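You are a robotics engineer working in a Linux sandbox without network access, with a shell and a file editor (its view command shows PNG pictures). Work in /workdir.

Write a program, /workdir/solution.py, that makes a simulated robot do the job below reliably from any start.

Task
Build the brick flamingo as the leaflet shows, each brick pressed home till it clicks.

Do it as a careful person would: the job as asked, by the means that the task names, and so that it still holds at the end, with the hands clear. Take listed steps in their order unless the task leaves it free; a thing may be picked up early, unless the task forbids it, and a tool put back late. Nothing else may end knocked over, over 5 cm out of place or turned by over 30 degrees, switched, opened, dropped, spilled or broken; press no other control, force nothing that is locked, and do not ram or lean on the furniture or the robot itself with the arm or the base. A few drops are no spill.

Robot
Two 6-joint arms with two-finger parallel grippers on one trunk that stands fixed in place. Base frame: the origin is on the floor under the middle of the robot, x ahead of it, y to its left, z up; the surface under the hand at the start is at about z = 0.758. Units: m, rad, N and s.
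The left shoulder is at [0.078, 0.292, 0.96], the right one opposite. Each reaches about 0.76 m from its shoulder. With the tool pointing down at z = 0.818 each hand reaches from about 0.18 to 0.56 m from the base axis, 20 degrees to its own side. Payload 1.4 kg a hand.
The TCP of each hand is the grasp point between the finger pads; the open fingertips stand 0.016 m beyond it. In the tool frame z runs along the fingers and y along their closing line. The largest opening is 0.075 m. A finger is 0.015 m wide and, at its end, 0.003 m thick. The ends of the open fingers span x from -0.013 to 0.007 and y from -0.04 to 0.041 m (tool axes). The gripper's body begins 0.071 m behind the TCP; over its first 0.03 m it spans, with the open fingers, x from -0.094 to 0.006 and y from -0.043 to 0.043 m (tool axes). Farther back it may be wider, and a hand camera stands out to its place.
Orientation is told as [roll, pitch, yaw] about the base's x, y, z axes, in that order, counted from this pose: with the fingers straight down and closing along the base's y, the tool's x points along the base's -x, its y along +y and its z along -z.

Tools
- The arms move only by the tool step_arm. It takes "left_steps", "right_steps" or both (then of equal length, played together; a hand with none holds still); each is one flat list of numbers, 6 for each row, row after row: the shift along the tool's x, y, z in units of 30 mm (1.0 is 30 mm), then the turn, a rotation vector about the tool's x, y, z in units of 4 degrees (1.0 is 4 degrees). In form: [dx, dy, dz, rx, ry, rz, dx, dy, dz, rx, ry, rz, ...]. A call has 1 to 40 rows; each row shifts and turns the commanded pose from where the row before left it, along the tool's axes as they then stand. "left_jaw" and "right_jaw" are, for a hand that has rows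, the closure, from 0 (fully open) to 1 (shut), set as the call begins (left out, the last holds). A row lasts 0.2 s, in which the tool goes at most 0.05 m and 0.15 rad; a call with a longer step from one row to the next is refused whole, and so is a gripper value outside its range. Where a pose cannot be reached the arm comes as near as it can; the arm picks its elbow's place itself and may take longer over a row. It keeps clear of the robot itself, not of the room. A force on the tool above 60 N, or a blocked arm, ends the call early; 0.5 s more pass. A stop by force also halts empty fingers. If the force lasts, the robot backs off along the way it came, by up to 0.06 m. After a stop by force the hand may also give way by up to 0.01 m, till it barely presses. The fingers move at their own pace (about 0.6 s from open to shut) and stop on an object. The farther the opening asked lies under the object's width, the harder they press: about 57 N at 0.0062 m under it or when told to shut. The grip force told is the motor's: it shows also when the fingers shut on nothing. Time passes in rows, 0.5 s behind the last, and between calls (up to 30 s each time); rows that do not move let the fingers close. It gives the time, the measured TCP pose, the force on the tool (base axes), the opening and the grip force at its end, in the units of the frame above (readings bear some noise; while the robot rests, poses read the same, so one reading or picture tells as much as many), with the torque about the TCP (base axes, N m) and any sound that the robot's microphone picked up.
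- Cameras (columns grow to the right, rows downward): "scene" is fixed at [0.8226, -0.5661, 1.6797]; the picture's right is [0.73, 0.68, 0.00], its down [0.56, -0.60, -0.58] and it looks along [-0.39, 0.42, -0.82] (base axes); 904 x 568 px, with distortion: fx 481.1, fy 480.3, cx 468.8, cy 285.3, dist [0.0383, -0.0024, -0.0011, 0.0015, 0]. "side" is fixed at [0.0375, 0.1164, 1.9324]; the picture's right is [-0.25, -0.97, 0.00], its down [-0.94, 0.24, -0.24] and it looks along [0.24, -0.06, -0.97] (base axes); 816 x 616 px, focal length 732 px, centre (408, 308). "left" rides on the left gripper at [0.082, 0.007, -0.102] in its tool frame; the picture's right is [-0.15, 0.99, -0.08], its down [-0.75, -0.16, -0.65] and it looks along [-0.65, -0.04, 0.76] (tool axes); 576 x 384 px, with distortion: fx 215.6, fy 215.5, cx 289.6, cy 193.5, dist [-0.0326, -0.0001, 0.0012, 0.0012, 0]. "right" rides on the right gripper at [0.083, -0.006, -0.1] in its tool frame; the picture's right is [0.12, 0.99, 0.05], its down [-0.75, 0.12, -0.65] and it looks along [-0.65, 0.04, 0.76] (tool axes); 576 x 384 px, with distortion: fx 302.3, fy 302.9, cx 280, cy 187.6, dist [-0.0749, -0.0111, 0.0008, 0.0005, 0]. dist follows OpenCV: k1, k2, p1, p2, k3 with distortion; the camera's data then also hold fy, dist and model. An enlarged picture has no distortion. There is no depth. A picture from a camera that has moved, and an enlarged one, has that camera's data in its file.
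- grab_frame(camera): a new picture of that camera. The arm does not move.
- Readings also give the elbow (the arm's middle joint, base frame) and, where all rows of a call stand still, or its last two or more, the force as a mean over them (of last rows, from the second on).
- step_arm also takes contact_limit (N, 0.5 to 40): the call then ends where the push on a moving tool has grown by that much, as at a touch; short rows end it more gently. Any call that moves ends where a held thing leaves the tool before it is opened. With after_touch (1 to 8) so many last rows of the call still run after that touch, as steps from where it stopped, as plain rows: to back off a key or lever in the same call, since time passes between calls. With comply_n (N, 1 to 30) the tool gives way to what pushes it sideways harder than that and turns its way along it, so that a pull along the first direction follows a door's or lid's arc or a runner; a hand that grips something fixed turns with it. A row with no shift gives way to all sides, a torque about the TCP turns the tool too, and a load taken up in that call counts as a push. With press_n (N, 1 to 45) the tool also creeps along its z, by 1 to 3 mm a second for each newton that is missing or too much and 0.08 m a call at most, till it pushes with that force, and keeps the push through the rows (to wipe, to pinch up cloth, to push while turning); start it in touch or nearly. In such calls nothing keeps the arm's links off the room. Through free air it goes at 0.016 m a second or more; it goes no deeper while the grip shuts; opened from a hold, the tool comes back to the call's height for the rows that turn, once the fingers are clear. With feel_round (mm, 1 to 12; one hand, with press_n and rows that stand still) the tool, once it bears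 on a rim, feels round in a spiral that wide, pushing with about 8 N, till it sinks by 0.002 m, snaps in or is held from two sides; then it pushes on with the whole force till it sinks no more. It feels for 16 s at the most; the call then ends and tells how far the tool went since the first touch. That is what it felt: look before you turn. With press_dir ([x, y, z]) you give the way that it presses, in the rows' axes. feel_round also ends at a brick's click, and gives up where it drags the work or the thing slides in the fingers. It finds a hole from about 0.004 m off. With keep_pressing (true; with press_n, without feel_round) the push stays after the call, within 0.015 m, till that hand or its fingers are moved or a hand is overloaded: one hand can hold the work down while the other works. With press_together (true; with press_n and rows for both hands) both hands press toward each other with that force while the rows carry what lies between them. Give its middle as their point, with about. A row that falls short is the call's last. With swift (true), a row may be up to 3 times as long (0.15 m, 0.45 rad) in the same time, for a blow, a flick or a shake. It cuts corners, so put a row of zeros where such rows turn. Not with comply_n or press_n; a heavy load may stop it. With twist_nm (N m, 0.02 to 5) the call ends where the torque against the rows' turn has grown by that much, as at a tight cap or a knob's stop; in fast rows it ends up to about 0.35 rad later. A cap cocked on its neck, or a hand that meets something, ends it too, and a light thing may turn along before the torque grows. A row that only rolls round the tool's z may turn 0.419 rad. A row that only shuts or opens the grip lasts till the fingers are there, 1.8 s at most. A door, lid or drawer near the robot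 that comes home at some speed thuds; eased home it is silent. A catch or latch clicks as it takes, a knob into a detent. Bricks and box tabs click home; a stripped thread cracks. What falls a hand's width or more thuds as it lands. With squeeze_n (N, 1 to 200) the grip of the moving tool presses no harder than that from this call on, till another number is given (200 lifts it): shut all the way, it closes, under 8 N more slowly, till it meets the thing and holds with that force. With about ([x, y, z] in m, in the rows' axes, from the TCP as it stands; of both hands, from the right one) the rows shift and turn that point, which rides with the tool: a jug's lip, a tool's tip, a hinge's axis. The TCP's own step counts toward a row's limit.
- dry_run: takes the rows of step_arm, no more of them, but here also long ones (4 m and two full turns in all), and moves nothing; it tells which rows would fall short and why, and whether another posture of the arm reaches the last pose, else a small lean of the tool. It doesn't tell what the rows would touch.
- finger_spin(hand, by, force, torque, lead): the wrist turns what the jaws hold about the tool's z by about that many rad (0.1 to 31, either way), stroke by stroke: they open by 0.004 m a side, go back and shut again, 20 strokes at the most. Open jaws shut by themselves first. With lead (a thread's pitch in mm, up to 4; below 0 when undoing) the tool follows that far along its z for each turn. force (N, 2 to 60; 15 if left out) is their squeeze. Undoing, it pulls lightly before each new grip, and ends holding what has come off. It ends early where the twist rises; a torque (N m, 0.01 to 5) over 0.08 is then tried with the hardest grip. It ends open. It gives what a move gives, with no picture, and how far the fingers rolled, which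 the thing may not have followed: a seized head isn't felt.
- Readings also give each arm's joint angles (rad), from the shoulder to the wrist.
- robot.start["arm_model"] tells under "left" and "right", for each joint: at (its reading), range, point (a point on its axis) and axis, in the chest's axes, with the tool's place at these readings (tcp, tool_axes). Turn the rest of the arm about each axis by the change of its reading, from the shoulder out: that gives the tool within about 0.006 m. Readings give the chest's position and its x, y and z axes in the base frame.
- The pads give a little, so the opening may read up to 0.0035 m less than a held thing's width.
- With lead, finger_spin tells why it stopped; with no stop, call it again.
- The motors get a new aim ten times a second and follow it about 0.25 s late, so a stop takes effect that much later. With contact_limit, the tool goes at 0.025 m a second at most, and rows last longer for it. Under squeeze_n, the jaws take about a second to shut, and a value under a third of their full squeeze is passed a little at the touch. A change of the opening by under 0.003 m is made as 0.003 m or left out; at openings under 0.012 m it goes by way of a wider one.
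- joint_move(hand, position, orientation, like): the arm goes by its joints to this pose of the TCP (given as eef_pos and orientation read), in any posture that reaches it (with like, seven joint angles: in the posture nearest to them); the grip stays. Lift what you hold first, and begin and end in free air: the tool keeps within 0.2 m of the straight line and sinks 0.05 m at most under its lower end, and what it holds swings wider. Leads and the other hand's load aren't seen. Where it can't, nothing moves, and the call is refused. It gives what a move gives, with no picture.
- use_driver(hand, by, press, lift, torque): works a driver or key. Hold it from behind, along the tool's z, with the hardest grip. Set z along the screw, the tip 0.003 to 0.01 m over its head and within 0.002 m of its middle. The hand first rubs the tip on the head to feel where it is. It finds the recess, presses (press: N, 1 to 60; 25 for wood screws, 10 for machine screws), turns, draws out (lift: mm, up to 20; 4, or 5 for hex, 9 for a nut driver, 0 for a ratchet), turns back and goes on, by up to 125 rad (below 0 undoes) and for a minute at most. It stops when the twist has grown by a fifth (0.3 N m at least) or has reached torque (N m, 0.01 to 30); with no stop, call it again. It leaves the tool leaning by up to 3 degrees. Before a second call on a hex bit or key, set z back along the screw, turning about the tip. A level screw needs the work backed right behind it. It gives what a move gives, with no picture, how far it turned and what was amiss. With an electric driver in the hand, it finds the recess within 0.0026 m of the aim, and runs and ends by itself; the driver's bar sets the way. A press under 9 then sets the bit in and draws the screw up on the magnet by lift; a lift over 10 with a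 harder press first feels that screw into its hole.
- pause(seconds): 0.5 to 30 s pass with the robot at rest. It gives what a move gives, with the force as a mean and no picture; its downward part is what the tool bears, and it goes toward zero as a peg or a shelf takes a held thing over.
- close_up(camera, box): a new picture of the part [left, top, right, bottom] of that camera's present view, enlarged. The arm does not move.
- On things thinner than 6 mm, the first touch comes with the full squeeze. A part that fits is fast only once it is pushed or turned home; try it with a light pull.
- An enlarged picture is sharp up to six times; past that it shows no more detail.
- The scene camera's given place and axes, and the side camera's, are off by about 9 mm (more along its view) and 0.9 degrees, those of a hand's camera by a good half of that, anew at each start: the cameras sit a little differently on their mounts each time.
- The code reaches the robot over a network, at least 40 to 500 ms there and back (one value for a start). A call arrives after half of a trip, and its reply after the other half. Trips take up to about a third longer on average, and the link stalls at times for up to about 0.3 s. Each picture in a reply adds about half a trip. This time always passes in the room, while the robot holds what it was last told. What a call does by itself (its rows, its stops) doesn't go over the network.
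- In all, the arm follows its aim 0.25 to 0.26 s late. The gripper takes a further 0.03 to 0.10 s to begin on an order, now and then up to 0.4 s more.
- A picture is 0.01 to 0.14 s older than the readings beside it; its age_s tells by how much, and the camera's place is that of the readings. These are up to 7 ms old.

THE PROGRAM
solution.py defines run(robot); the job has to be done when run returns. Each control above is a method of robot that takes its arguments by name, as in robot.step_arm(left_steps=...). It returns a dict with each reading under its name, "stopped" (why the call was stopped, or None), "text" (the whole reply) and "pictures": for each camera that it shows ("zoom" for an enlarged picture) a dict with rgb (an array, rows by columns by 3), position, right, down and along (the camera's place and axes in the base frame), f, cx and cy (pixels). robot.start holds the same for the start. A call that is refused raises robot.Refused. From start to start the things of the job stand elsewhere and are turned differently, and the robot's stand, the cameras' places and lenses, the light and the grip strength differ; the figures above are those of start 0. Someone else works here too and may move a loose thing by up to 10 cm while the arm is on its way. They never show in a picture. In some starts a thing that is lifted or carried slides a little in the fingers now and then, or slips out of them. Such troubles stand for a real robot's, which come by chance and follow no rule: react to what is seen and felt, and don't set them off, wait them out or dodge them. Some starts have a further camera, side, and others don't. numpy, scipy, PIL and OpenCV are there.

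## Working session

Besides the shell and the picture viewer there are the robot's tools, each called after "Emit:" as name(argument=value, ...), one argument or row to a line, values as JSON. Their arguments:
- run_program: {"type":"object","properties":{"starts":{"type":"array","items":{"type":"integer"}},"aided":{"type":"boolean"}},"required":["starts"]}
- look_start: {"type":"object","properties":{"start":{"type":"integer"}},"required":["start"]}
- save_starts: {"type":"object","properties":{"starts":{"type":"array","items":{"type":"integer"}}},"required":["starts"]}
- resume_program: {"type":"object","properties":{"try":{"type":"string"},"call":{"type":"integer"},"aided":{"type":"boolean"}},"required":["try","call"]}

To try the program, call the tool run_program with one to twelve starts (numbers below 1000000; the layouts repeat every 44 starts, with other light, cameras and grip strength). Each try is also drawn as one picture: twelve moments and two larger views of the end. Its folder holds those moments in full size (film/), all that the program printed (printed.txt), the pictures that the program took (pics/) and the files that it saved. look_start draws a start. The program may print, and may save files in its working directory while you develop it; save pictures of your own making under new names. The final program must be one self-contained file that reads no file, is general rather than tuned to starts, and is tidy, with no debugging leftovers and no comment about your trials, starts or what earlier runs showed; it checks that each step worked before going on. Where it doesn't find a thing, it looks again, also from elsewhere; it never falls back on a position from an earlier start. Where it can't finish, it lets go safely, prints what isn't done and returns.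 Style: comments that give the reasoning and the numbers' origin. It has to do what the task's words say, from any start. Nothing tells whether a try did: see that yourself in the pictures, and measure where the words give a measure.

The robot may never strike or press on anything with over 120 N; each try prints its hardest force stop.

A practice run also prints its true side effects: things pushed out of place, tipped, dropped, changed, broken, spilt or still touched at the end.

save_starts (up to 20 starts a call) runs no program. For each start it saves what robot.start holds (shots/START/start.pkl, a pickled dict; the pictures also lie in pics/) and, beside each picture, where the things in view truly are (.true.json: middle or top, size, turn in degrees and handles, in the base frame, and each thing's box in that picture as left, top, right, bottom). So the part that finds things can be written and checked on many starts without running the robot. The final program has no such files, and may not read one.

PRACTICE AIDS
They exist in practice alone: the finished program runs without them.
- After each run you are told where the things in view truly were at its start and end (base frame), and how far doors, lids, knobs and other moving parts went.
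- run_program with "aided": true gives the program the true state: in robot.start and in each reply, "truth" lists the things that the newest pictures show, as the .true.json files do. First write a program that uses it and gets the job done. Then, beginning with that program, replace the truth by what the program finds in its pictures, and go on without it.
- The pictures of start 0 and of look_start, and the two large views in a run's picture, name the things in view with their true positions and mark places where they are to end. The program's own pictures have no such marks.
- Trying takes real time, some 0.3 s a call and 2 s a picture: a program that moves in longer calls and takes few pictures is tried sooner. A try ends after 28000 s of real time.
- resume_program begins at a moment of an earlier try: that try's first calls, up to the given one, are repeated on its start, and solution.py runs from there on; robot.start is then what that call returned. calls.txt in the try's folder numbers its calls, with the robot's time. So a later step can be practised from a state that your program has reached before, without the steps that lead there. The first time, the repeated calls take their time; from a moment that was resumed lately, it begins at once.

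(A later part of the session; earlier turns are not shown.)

View /tmp/a.png

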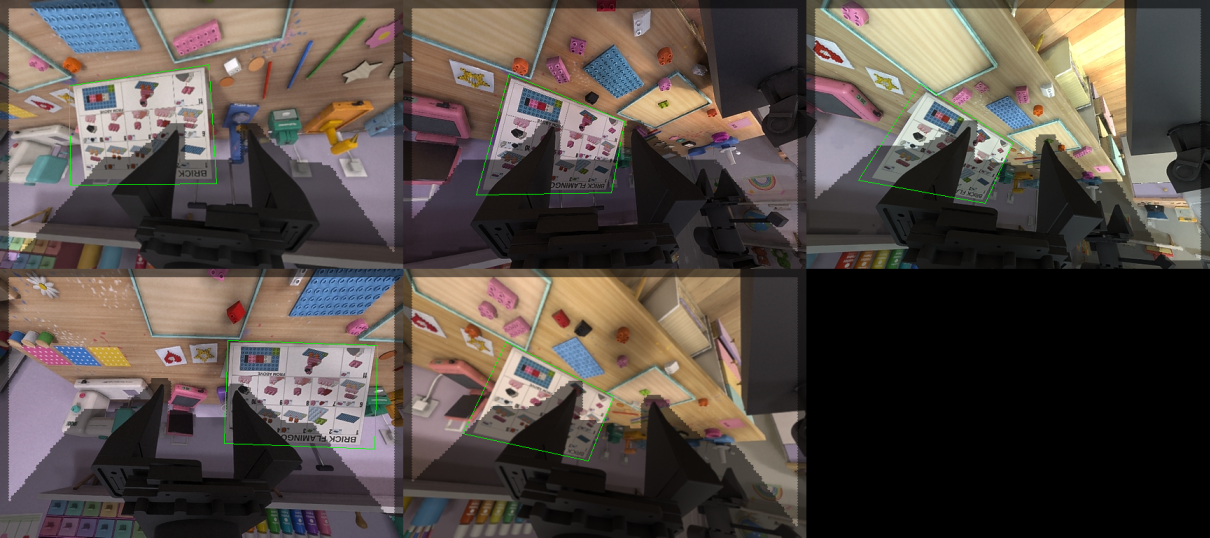

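```bash
cd /workdir && wc -l src/*.py dev/*.py && cat src/a_geom.py src/b_shapes.py
```

```text
   176 src/a_geom.py
   221 src/b_shapes.py
   198 src/c_fit.py
   202 src/d_find.py
   187 src/e_arm.py
    40 src/f_calib.py
   180 src/g_bench.py
   232 src/h_plan.py
   198 src/i_look.py
   349 src/j_build.py
    41 dev/cal_data.py
    36 dev/devtools.py
    94 dev/exp.py
     8 dev/mapview.py
    20 dev/montage.py
    22 dev/replay.py
    56 dev/rig.py
     9 dev/shots.py
    25 dev/viz.py
  2294 total
import itertools

import cv2
import numpy as np
from scipy import ndimage, optimize
from scipy.spatial import ConvexHull
from scipy.spatial.transform import Rotation

MM = 0.001
DEG = np.pi / 180
EX, EY, EZ = np.eye(3)
from devtools import trace, keep, mmdeg, checkpoint  # DEV


# ----------------------------------------------------------------------------
# Rigid frames (4 x 4 matrices)
# ----------------------------------------------------------------------------

def frame(rotation=None, position=(0, 0, 0)):
    T = np.eye(4)
    if rotation is not None:
        T[:3, :3] = rotation
    T[:3, 3] = position
    return T


def shift(x=0.0, y=0.0, z=0.0):
    return frame(position=(x, y, z))


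def turn(rotvec):
    return frame(cv2.Rodrigues(np.asarray(rotvec, float))[0])


def spin(axis, angle):
    """A turn about a unit axis, or a stack of them for an array of angles."""
    cross = np.zeros((4, 4))
    cross[:3, :3] = np.cross(np.eye(3), axis)
    angle = np.asarray(angle)[..., None, None]
    return np.eye(4) + np.sin(angle) * cross + (1 - np.cos(angle)) * (cross @ cross)


def rotvec_of(T):
    return Rotation.from_matrix(T[:3, :3]).as_rotvec()


def inv(T):
    return np.linalg.inv(T)


def apply(T, points):
    """Points moved by a frame; a stack of frames gives a stack of point sets."""
    place = T[:3, 3] if T.ndim == 2 else T[..., None, :3, 3]
    return np.asarray(points) @ np.swapaxes(T[..., :3, :3], -1, -2) + place


def unit(v):
    return v / (np.linalg.norm(v, axis=-1, keepdims=True) + 1e-12)


def norm(v):
    return float(np.linalg.norm(v))


def lattice(*axes):
    """All combinations of the given values, one in each row."""
    return np.stack(np.meshgrid(*axes, indexing="ij"), -1).reshape(-1, len(axes)).astype(float)


def from_twist(v):
    """Frame from six numbers: a shift and a rotation vector."""
    return frame(turn(v[3:])[:3, :3], v[:3])


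def to_twist(T):
    return np.r_[T[:3, 3], rotvec_of(T)]


def yaw_of(T):
    return np.arctan2(T[1, 0], T[0, 0])


def tilt_of(T):
    return float(np.arccos(np.clip(T[2, 2], -1, 1)))


def upright(T):
    return shift(*T[:3, 3]) @ spin(EZ, yaw_of(T))


def wrap(angle, period=2 * np.pi):
    return (angle + period / 2) % period - period / 2


def straight_way(*frames):
    """Closely spaced frames from the first, which is left out, through the others."""
    way = []
    for A, B in zip(frames, frames[1:]):
        twist = to_twist(inv(A) @ B)
        count = int(max(norm(twist[:3]) / (15 * MM), norm(twist[3:]) / (8 * DEG))) + 1
        way += [A @ from_twist(twist * (k + 1) / count) for k in range(count)]
    return np.array(way)


# ----------------------------------------------------------------------------
# Arm kinematics
# ----------------------------------------------------------------------------

FINGERS_DOWN = frame(np.diag([-1.0, 1.0, -1.0]))   # the pose that reads [0, 0, 0]


class Kinematics:
    """One arm: swing, shoulder, elbow, wrist pitch, wrist side, roll.

    Angles count from the posture with the upper arm upright, the forearm ahead
    and the fingers down. The lengths are those of robot.start["arm_model"].
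    """

    AXES = np.array([EZ, EY, EY, EY, EX, EZ])

    def __init__(self, model, chest):
        used = [0, 1, 3, 4, 5, 6]                    # the third joint is fixed
        zero = np.array([0, 0, 1, 1, 1, 0]) * np.pi / 2
        T, points, limits = frame(position=chest), [], []
        for j, reading, own_axis in zip(used, zero, self.AXES):
            axis, point = np.array(model["axis"][j]), np.array(model["point"][j])
            points.append(apply(T, point))
            sign = np.sign(T[:3, :3] @ axis @ own_axis)
            limits.append(np.sort(sign * (np.array(model["range"][j]) - reading)))
            T = T @ shift(*point) @ turn(axis * (reading - model["at"][j])) @ shift(*-point)
        self.points, self.limits = np.array(points), np.array(limits)
        self.home = shift(*apply(T, model["tcp"])) @ FINGERS_DOWN
        swing, shoulder, elbow, wrist, side, _ = self.points
        self.base = np.r_[swing[:2], shoulder[2]]
        self.shoulder_out = shoulder[0] - swing[0]
        self.upper, self.fore = norm(elbow - shoulder), norm(wrist - elbow)
        self.fore_angle = np.arctan2(*(wrist - elbow)[[0, 2]])
        self.wrist_drop = wrist[2] - side[2]
        self.wrist_in_tool = apply(inv(self.home), np.r_[wrist[:2], side[2]])

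    def links(self, q):
        """How each link has moved from the zero posture; q may be a stack."""
        T, out = np.eye(4), []
        for angle, axis, point in zip(np.moveaxis(q, -1, 0), self.AXES, self.points):
            T = T @ shift(*point) @ spin(axis, angle) @ shift(*-point)
            out.append(T)
        return out

    def forward(self, q):
        return self.links(q)[-1] @ self.home

    def torques(self, q, point, force):
        """What the joints must give for the hand to push with a force at a point."""
        return np.array([np.cross(apply(link, on_axis) - point, link[:3, :3] @ axis) @ force
                         for link, axis, on_axis in zip(self.links(q), self.AXES, self.points)])

    def inverse(self, T):
        """Joint angles for a tool frame or a stack of them; out of reach the
        elbow comes out straight."""
        R = T[..., :3, :3]
        w = T[..., :3, 3] + R @ self.wrist_in_tool - self.base
        swing = np.arctan2(w[..., 1], w[..., 0])
        c, s = np.cos(swing)[..., None], np.sin(swing)[..., None]
        M = R * [-1, 1, -1]
        ahead, left = c * M[..., 0, :] + s * M[..., 1, :], c * M[..., 1, :] - s * M[..., 0, :]
        pitch = np.arctan2(ahead[..., 2], M[..., 2, 2])
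        side = -np.arcsin(np.clip(left[..., 2], -1, 1))
        roll = np.arctan2(left[..., 0], left[..., 1])
        r = np.hypot(w[..., 0], w[..., 1]) - self.shoulder_out + self.wrist_drop * np.sin(pitch)
        z = w[..., 2] + self.wrist_drop * np.cos(pitch)
        cosine = (r * r + z * z - self.upper ** 2 - self.fore ** 2) / (2 * self.upper * self.fore)
        bend = np.arccos(np.clip(cosine, -1, 1))
        shoulder = np.arctan2(r, z) - np.arctan2(self.fore * np.sin(bend),
                                                 self.upper + self.fore * np.cos(bend))
        elbow = bend - self.fore_angle
        return np.stack([swing, shoulder, elbow, pitch - shoulder - elbow, side, roll], -1)
from a_geom import *


# ----------------------------------------------------------------------------
# Brick shapes
# ----------------------------------------------------------------------------

# Twice the usual toy-brick grid; stud and lip sizes are measured in close-ups.
PITCH = 16 * MM
BRICK_HEIGHT = 19.2 * MM
PLATE_HEIGHT = 6.4 * MM
PLAY = 0.25 * MM                # a brick's side stands this far inside its grid cell
STUD_HEIGHT = 4.3 * MM
STUD_RADIUS = 4.65 * MM
HOLE_RADIUS = 2.9 * MM
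SLOPE_LIP = 6.6 * MM           # upright rim at the foot of a slope
EDGE_STEP = 1.3 * MM           # spacing of the points that stand for an edge


class Convex:
    """A convex solid, kept as the planes of its faces."""

    def __init__(self, corners):
        self.corners = np.asarray(corners, float)
        self.planes = np.unique(ConvexHull(self.corners).equations.round(7), axis=0)

    def hides(self, points, eye):
        """Which of the lines of sight from eye to the points pass through it."""
        height = points @ self.planes[:, :3].T + self.planes[:, 3] + 0.02 * MM
        rate = (eye - points) @ self.planes[:, :3].T
        t = -height / np.where(np.abs(rate) < 1e-12, 1e-12, rate)
        enter = np.where(rate < 0, t, 0).max(1)
        leave = np.where(rate >= 0, t, 1).min(1)
        return enter < leave


class Cylinders:
    """Upright cylinders of one size."""

    def __init__(self, centres, radius, bottom, top):
        self.centres = np.asarray(centres, float).reshape(-1, 2)
        self.radius, self.bottom, self.top = radius, bottom, top

    def hides(self, points, eye):
        ray = eye - points
        rise = np.where(np.abs(ray[:, 2]) < 1e-9, 1e-9, ray[:, 2])
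        ends = (np.array([[self.bottom + 0.02 * MM], [self.top - 0.02 * MM]]) - points[:, 2]) / rise
        enter, leave = np.maximum(ends.min(0), 0), np.minimum(ends.max(0), 1)
        hidden = np.zeros(len(points), bool)
        k = np.flatnonzero(enter < leave)
        dx, dy = (self.centres[:, i] - points[k, i, None] for i in (0, 1))
        rx, ry = ray[k, :1], ray[k, 1:2]
        t = np.clip((dx * rx + dy * ry) / (rx * rx + ry * ry + 1e-12), enter[k, None], leave[k, None])
        hidden[k] = (np.hypot(dx - t * rx, dy - t * ry) < self.radius - 0.05 * MM).any(1)
        return hidden

    def rims(self, height, radius=None):
        """Points and tangents of a level circle on each cylinder."""
        radius = radius or self.radius
        count = 4 * int(round(2 * np.pi * radius / EDGE_STEP / 4))
        angle = (np.arange(count) + 0.5) * 2 * np.pi / count
        outward = np.c_[np.cos(angle), np.sin(angle), np.zeros(count)]
        middles = np.c_[self.centres, np.full(len(self.centres), height)]
        points = (middles[:, None] + radius * outward).reshape(-1, 3)
        return points, np.tile(np.cross(EZ, outward), (len(middles), 1))

    def flanks(self, eye):
        """Points and tangents of the upright outlines as seen from eye."""
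        toward = eye[:2] - self.centres
        ratio = np.minimum(self.radius / (np.linalg.norm(toward, axis=1, keepdims=True) + 1e-9), 1)
        toward = unit(toward)
        across = toward[:, ::-1] * [-1, 1] * np.sqrt(1 - ratio ** 2)
        feet = np.vstack([self.centres + self.radius * (toward * ratio + s * across) for s in (1, -1)])
        heights = np.arange(self.bottom + EDGE_STEP, self.top - EDGE_STEP / 2, EDGE_STEP)
        points = np.c_[np.repeat(feet, len(heights), 0), np.tile(heights, len(feet))]
        return points, np.tile(EZ, (len(points), 1))


def straight_edge(a, b):
    count = max(1, int(round(norm(b - a) / EDGE_STEP)) - 1)
    share = (np.arange(count)[:, None] + 1) / (count + 1)
    return a + share * (b - a), np.tile(unit(b - a), (count, 1))


class Shape:
    """A kind of brick. Its frame lies in the middle of its underside, z up
    through the studs and x along the flamingo; a slope falls toward +x."""

    def __init__(self, name, colour, nx, ny, height=BRICK_HEIGHT, form="box"):
        self.name, self.colour, self.height, self.form = name, colour, height, form
        self.build = nx, ny, height, form
        self.half = a, b = np.array([nx, ny]) * PITCH / 2 - PLAY
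        self.symmetry = 1 if form == "slope" else 4 if nx == ny else 2
        self.turns = spin(EZ, np.arange(self.symmetry) * 2 * np.pi / self.symmetry)   # all look alike
        columns = range(1 if form == "slope" else nx)
        centres = [((i - (nx - 1) / 2) * PITCH, (j - (ny - 1) / 2) * PITCH)
                   for i in columns for j in range(ny)]
        self.studs = Cylinders(centres, STUD_RADIUS, height, height + STUD_HEIGHT)
        if form == "round":
            self.body = Cylinders([0, 0], a, 0, height)
            edges = [self.body.rims(0), self.body.rims(height)]
            self.corners = np.vstack([points[::3] for points, _ in edges])
        else:
            profile = [(-a, 0), (a, 0), (a, height), (-a, height)]
            if form == "slope":
                profile[2:3] = [(a, SLOPE_LIP), (0, height)]
            near, far = (np.array([(x, y, z) for x, z in profile]) for y in (-b, b))
            edges = [straight_edge(p, q) for p, q in zip(near, far)]
            edges += [straight_edge(side[i - 1], side[i]) for side in (near, far)
                      for i in range(len(profile))]
            self.corners = np.vstack([near, far])
            self.body = Convex(self.corners)
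        self.body_points = sum(len(points) for points, _ in edges)
        edges += [self.studs.rims(self.studs.top, HOLE_RADIUS), self.studs.rims(self.studs.top),
                  self.studs.rims(height)]
        self.points, self.tangents = (np.vstack(part) for part in zip(*edges))
        self.middle = np.array([0, 0, height / 2])
        self.sole = lattice(np.linspace(-a, a, nx + 1), np.linspace(-b, b, ny + 1), [0])
        self.reach = float(np.linalg.norm(self.corners[:, :2], axis=1).max())

    def solids(self, T):
        """Corners of the body and of a box round the studs."""
        low, high = self.studs.centres.min(0) - STUD_RADIUS, self.studs.centres.max(0) + STUD_RADIUS
        return [apply(T, self.corners), apply(T, lattice(*zip(low, high), [self.studs.top]))]

    def hides(self, points, eye):
        return self.body.hides(points, eye) | self.studs.hides(points, eye)

    def edges(self, eye):
        """Points and tangents of the edges that can be seen from eye, and
        which of them belong to studs."""
        points, tangents = self.points, self.tangents
        on_stud = np.arange(len(points)) >= self.body_points
        if self.form == "round":
            flank, upright = self.body.flanks(eye)
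            points, tangents = np.vstack([points, flank]), np.vstack([tangents, upright])
            on_stud = np.r_[on_stud, np.zeros(len(flank), bool)]
        seen = ~self.hides(points, eye)
        return points[seen], tangents[seen], on_stud[seen]


def nearest_turn(shape, T, reference):
    """Of the frames that describe the same brick, the one most like the reference."""
    return max(T @ shape.turns, key=lambda option: option[:3, 0] @ reference[:3, 0])


class Finger:
    """One finger in the tool's axes, with its pad in the plane y = 0."""

    # Measured in the hand cameras' pictures (mm): the outline that they see,
    # up the outer edge, over the tip and down the pad's far edge ...
    OUTLINE = [(5.5, 7.5, -7), (6.3, 2.9, 16), (6.3, 0, 16), (-4.8, 0, 16), (-18.6, 0, 0), (-39, 1.8, -20)]
    # ... and cross-sections as (z, far x, thickness); the near side is at x = 6.5.
    SECTIONS = [(16, -5, 3), (-7, -26, 8), (-40, -66, 26)]

    def __init__(self, side):
        nodes = np.array(self.OUTLINE) * [MM, side * MM, MM]
        edges = [straight_edge(a, b) for a, b in zip(nodes, nodes[1:])]
        self.points, self.tangents = (np.vstack(part) for part in zip(*edges))
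        rings = [[(x, y, z + 0.5) for x in (7, far - 0.5) for y in (-0.3, thick + 0.5)]
                 for z, far, thick in self.SECTIONS]
        self.pieces = [Convex(np.array(a + b) * [MM, side * MM, MM]) for a, b in zip(rings, rings[1:])]

    def hides(self, points, eye):
        return np.any([piece.hides(points, eye) for piece in self.pieces], axis=0)


class Jaws:
    """Both fingers at a given opening, in the tool's frame."""

    FINGERS = {side: Finger(side) for side in (1, -1)}

    def __init__(self, gap):
        self.placed = [(finger, side * gap / 2 * EY) for side, finger in self.FINGERS.items()]

    def hides(self, points, eye):
        return np.any([finger.hides(points - at, eye - at) for finger, at in self.placed], axis=0)

    def edges(self, eye):
        points = np.vstack([finger.points + at for finger, at in self.placed])
        return points, np.vstack([finger.tangents for finger, _ in self.placed]), np.zeros(len(points), bool)


BASE = Shape("base plate", "blue", 10, 6, PLATE_HEIGHT)
GREEN_PLATE = Shape("green 2x2 plate", "green", 2, 2, PLATE_HEIGHT)
ORANGE_ROUND = Shape("orange round brick", "orange", 2, 2, form="round")
PINK_6 = Shape("pink 2x6 brick", "pink", 6, 2)
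PINK_4 = Shape("pink 2x4 brick", "pink", 4, 2)
PINK_3 = Shape("pink 2x3 brick", "pink", 3, 2)
PINK_ROUND = Shape("pink round brick", "pink", 2, 2, form="round")
PINK_PLATE = Shape("pink 2x2 plate", "pink", 2, 2, PLATE_HEIGHT)
WHITE_SLOPE = Shape("white slope", "white", 2, 2, form="slope")
RED_SLOPE = Shape("red slope", "red", 2, 2, form="slope")
BLACK_SLOPE = Shape("black slope", "black", 2, 2, form="slope")
WHITE_1 = Shape("white 1x2 brick", "white", 1, 2)
SHAPES = (BASE, GREEN_PLATE, ORANGE_ROUND, PINK_6, PINK_4, PINK_3, PINK_ROUND, PINK_PLATE,
          WHITE_SLOPE, RED_SLOPE, BLACK_SLOPE, WHITE_1)


def slot_of(shape, column, row, layer, turned=False):
    """A brick and its frame on the base plate, from the first stud that it covers."""
    nx, ny = shape.build[:2]
    place = (column + nx / 2 - 5) * PITCH, (row + ny / 2 - 3) * PITCH, PLATE_HEIGHT + layer * BRICK_HEIGHT
    return shape, shift(*place) @ spin(EZ, np.pi * turned)


# The leaflet, one line for each of its steps. Of two neighbours in one step,
# the one that leaves the fingers more room goes on first.
FLAMINGO = [
    (BASE, np.eye(4)),
    slot_of(GREEN_PLATE, 0, 0, 0),
    slot_of(ORANGE_ROUND, 3, 2, 0), slot_of(ORANGE_ROUND, 6, 2, 0),
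    slot_of(ORANGE_ROUND, 3, 2, 1), slot_of(ORANGE_ROUND, 6, 2, 1),
    slot_of(PINK_6, 2, 2, 2),
    slot_of(WHITE_SLOPE, 2, 2, 3, turned=True), slot_of(PINK_4, 4, 2, 3),
    slot_of(PINK_ROUND, 6, 2, 4), slot_of(RED_SLOPE, 4, 2, 4, turned=True),
    slot_of(PINK_ROUND, 6, 2, 5),
    slot_of(PINK_3, 6, 2, 6),
    slot_of(WHITE_1, 6, 2, 7), slot_of(BLACK_SLOPE, 7, 2, 7),
    slot_of(PINK_PLATE, 6, 2, 8),
]
```

```bash
cd /workdir && cat src/e_arm.py
```

```text
from d_find import *


# ----------------------------------------------------------------------------
# An arm with its hand camera
# ----------------------------------------------------------------------------

WIDEST = 75 * MM
ROW_UNITS = np.repeat([30 * MM, 4 * DEG], 3)
# Measured on the arm: how far each joint trails its command while it slides
# (rad), and how hard it pushes for a given lead (N m / rad).
FRICTION = np.array([4.3, 14, 9, 6, 7, 8]) * 1e-3
STIFFNESS = np.array([80, 80, 80, 10, 10, 10])
# Drawn in and 0.25 m over the table, the hand is clear of everything on it.
HOME = np.array([0, -0.15, 0.2, -0.2, 0, 0])
# The middle of what the camera sees past the fingers lies this far off the tool's z.
CLEAR_VIEW = 21 * DEG


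class Interrupted(Exception):
    """A step did not go as planned; look again and plan anew."""


def zoom_box(data, points, margin):
    """The part of a camera's view that shows these points (in the camera's frame)."""
    size = np.array(np.shape(data["rgb"])[1::-1], float)
    lens = np.array([[data["f"], 0, data["cx"]], [0, data.get("fy", data["f"]), data["cy"]], [0, 0, 1]])
    ahead = np.c_[np.clip(points[:, :2] / np.maximum(points[:, 2:], 1e-3), -1.4, 1.4), np.ones(len(points))]
    pixels = cv2.projectPoints(ahead, np.zeros(3), np.zeros(3), lens,
                               np.array(data.get("dist", np.zeros(5)), float))[0][:, 0]
    low, high = np.clip(pixels.min(0), 0, size), np.clip(pixels.max(0), 0, size)
    half = size * np.clip(margin * ((high - low) / size).max(), 1 / 6, 1) / 2
    middle = np.clip((low + high) / 2, half, size - half)
    return [float(v) for v in np.r_[middle - half, middle + half]]


def ball(middle, radius):
    return middle + radius * np.vstack([np.eye(3), -np.eye(3)])


class FixedCamera:
    def __init__(self, robot, name):
        self.robot, self.name, self.lens = robot, name, robot.start["pictures"][name]
        self.camera = told_frame(self.lens)

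    def look(self, points, margin=1.0):
        box = zoom_box(self.lens, apply(inv(self.camera), points), margin)
        return picture_from(self.robot.close_up(camera=self.name, box=box)["pictures"]["zoom"], self.camera)


class Arm:
    """Poses are true ones: the readings corrected by the joints' zero errors."""

    def __init__(self, robot, hand):
        self.robot, self.hand, self.side = robot, hand, 1 if hand == "left" else -1
        self.model, self.chest = robot.start["arm_model"][hand], np.array(robot.start["chest position"])
        self.told = self.kin = Kinematics(self.model, self.chest)     # as the robot reckons, and as calibrated
        self.range = self.kin.limits.T + [[0.02], [-0.02]]
        self.range[0, 2] = 9 * DEG - self.kin.fore_angle      # the elbow stays short of straight
        self.offsets = np.zeros(6)
        self.note(robot.start)
        self.first = self.sent = self.read     # the joint angles at the start, and the commanded ones
        self.adrift = False                    # whether a stop has moved that command
        self.lens = robot.start["pictures"][hand]
        self.mount = inv(self.pose) @ told_frame(self.lens)
        self.held = None                       # a Brick, with its pose in the tool's frame

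    def note(self, reply):
        rotation = Rotation.from_euler("xyz", reply[self.hand + "_orientation"]).as_matrix()
        # The pose is told in finer steps than the joint angles are.
        self.read = self.told.inverse(frame(rotation, reply[self.hand + "_eef_pos"]) @ FINGERS_DOWN)
        self.gap, self.posture = reply[self.hand + "_finger_gap"], list(reply[self.hand + "_joint angles"])
        self.heard = str(reply.get("heard") or "")
        self.force = np.array(reply.get(self.hand + "_mean force", reply[self.hand + "_wrist_force"]))  # DEV
        self.reply = reply  # DEV

    @property
    def joints(self):
        return self.read + self.offsets

    @property
    def pose(self):
        return self.kin.forward(self.joints)

    @property
    def camera(self):
        return self.pose @ self.mount

    def ease(self, T):
        """How far (rad) the joints stay from their limits, and the elbow from
        straight, at a tool pose or a stack of them; negative out of reach."""
        q = self.kin.inverse(T) - self.offsets
        room = np.minimum(q - self.kin.limits[:, 0], self.kin.limits[:, 1] - q).min(-1)
        # Near a straight elbow or a wrist bent right aside, small steps of the
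        # tool need large ones of the joints.
        return np.minimum.reduce([room, (q[..., 2] + self.kin.fore_angle - 10 * DEG) / 2,
                                  65 * DEG - np.abs(q[..., 4])])

    def send(self, commands, step, gap=None, **options):
        """Go through these commanded joint angles in rows of about step metres."""
        path = [self.sent]
        for command in np.clip(commands, *self.range):
            probes = self.kin.forward(np.linspace(path[-1], command, 7))
            pace = max(max(norm(v[:3]) / step, norm(v[3:]) / min(4 * step, 0.13))
                       for v in map(to_twist, inv(probes[:-1]) @ probes[1:]))
            path.extend(np.linspace(path[-1], command, int(6 * pace) + 2)[1:])
        aims = self.told.forward(np.array(path))
        rows = np.array([to_twist(T) / ROW_UNITS for T in inv(aims[:-1]) @ aims[1:]])
        if gap is not None:
            options[self.hand + "_jaw"] = float(np.clip(1 - gap / WIDEST, 0, 1))
        for first in range(0, len(rows), 40):
            options[self.hand + "_steps"] = rows[first:first + 40].ravel().tolist()
            reply = self.robot.step_arm(**options)
            self.note(reply)
            trouble = reply["stopped"] or [key for key in reply if "out of reach" in key]
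            if trouble:
                self.sent, self.adrift = self.read, True
                raise Interrupted(f"the {self.hand} arm stopped: {trouble}")
        self.sent = path[-1]

    def leading(self, path):
        """Commands for a path of true joint angles: each joint leads by its friction."""
        commands, before, lead = [], self.joints, np.zeros(6)
        for q in path:
            moves = np.abs(q - before) > 0.2 * FRICTION
            lead, before = np.where(moves, np.sign(q - before) * FRICTION, lead), np.where(moves, q, before)
            commands.append(q - self.offsets + lead)
        return commands

    def follow(self, path, step=35 * MM, **options):
        self.send(self.leading(path), step, **options)

    def glide(self, *poses, step=12 * MM, **options):
        """Take the tool along straight lines through these poses."""
        self.follow(self.kin.inverse(straight_way(self.pose, *poses)), step, **options)

    def bearing(self, T, point):
        """The extra lead of the joints for each newton of pushing down at a
        point. Shared out like this, it neither tilts nor shifts the soft hand."""
        return self.kin.torques(self.kin.inverse(T), point, -EZ) / STIFFNESS

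    def grip(self, gap):
        self.send([self.sent] * 2, 10 * MM, gap)

    def settle(self, T, tolerance):
        """Nudge the joints that friction left short till the tool is at T."""
        for _ in range(4):
            if norm((self.pose - T)[:3, 3]) < tolerance:
                break
            miss, lead = self.kin.inverse(T) - self.joints, self.sent - self.read
            push = np.sign(miss) * np.maximum(np.sign(miss) * lead, 0.6 * FRICTION) + miss
            self.send([self.read + np.where(np.abs(miss) > 0.12 * FRICTION, push, lead)], 10 * MM)

    def anchor(self):
        """Rows count from the commanded pose, which is unknown after a stop;
        a joint move to where the hand is sets it anew."""
        aim = self.told.forward(self.read)
        angles = Rotation.from_matrix((aim @ FINGERS_DOWN)[:3, :3]).as_euler("xyz")
        try:
            reply = self.robot.joint_move(hand=self.hand, position=aim[:3, 3].tolist(),
                                          orientation=angles.tolist(), like=self.posture)
        except self.robot.Refused as why:
            trace("anchor refused", why)  # DEV
            return
        self.sent, self.adrift = self.read, False
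        self.note(reply)

    def look(self, points, margin=1.1):
        """A hand-camera picture, enlarged round these points of the room."""
        box = zoom_box(self.lens, apply(inv(self.camera), points), margin)
        data = self.robot.close_up(camera=self.hand, box=box)["pictures"]["zoom"]
        return picture_from(data, self.camera, [(Jaws(self.gap), inv(self.mount))])

    def find_fingers(self):
        """Measure how the camera sits on the hand from the open fingers' outline."""
        parts = [(Jaws(self.gap), np.eye(4))]
        picture = self.look(apply(self.pose, parts[0][0].edges(None)[0]), 1.25)
        picture.screens = []
        told = inv(self.mount)
        guesses = [Outline(picture, parts, shift(z=depth) @ told).slide(shift(z=depth) @ told, 12 * MM, 3)
                   for depth in np.arange(-15, 16, 3) * MM]
        fit = Fit(picture, parts, max(guesses, key=lambda guess: guess[0])[1],
                  prior=(told, belief(5 * MM, 0.5 * DEG)))
        trace(self.hand, "fingers", fit.score, to_twist(told @ inv(fit.pose)) / np.repeat([MM, DEG], 3))  # DEV
        if fit.score > 0.6:
            self.mount = inv(fit.pose)
        return fit.score > 0.6
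```

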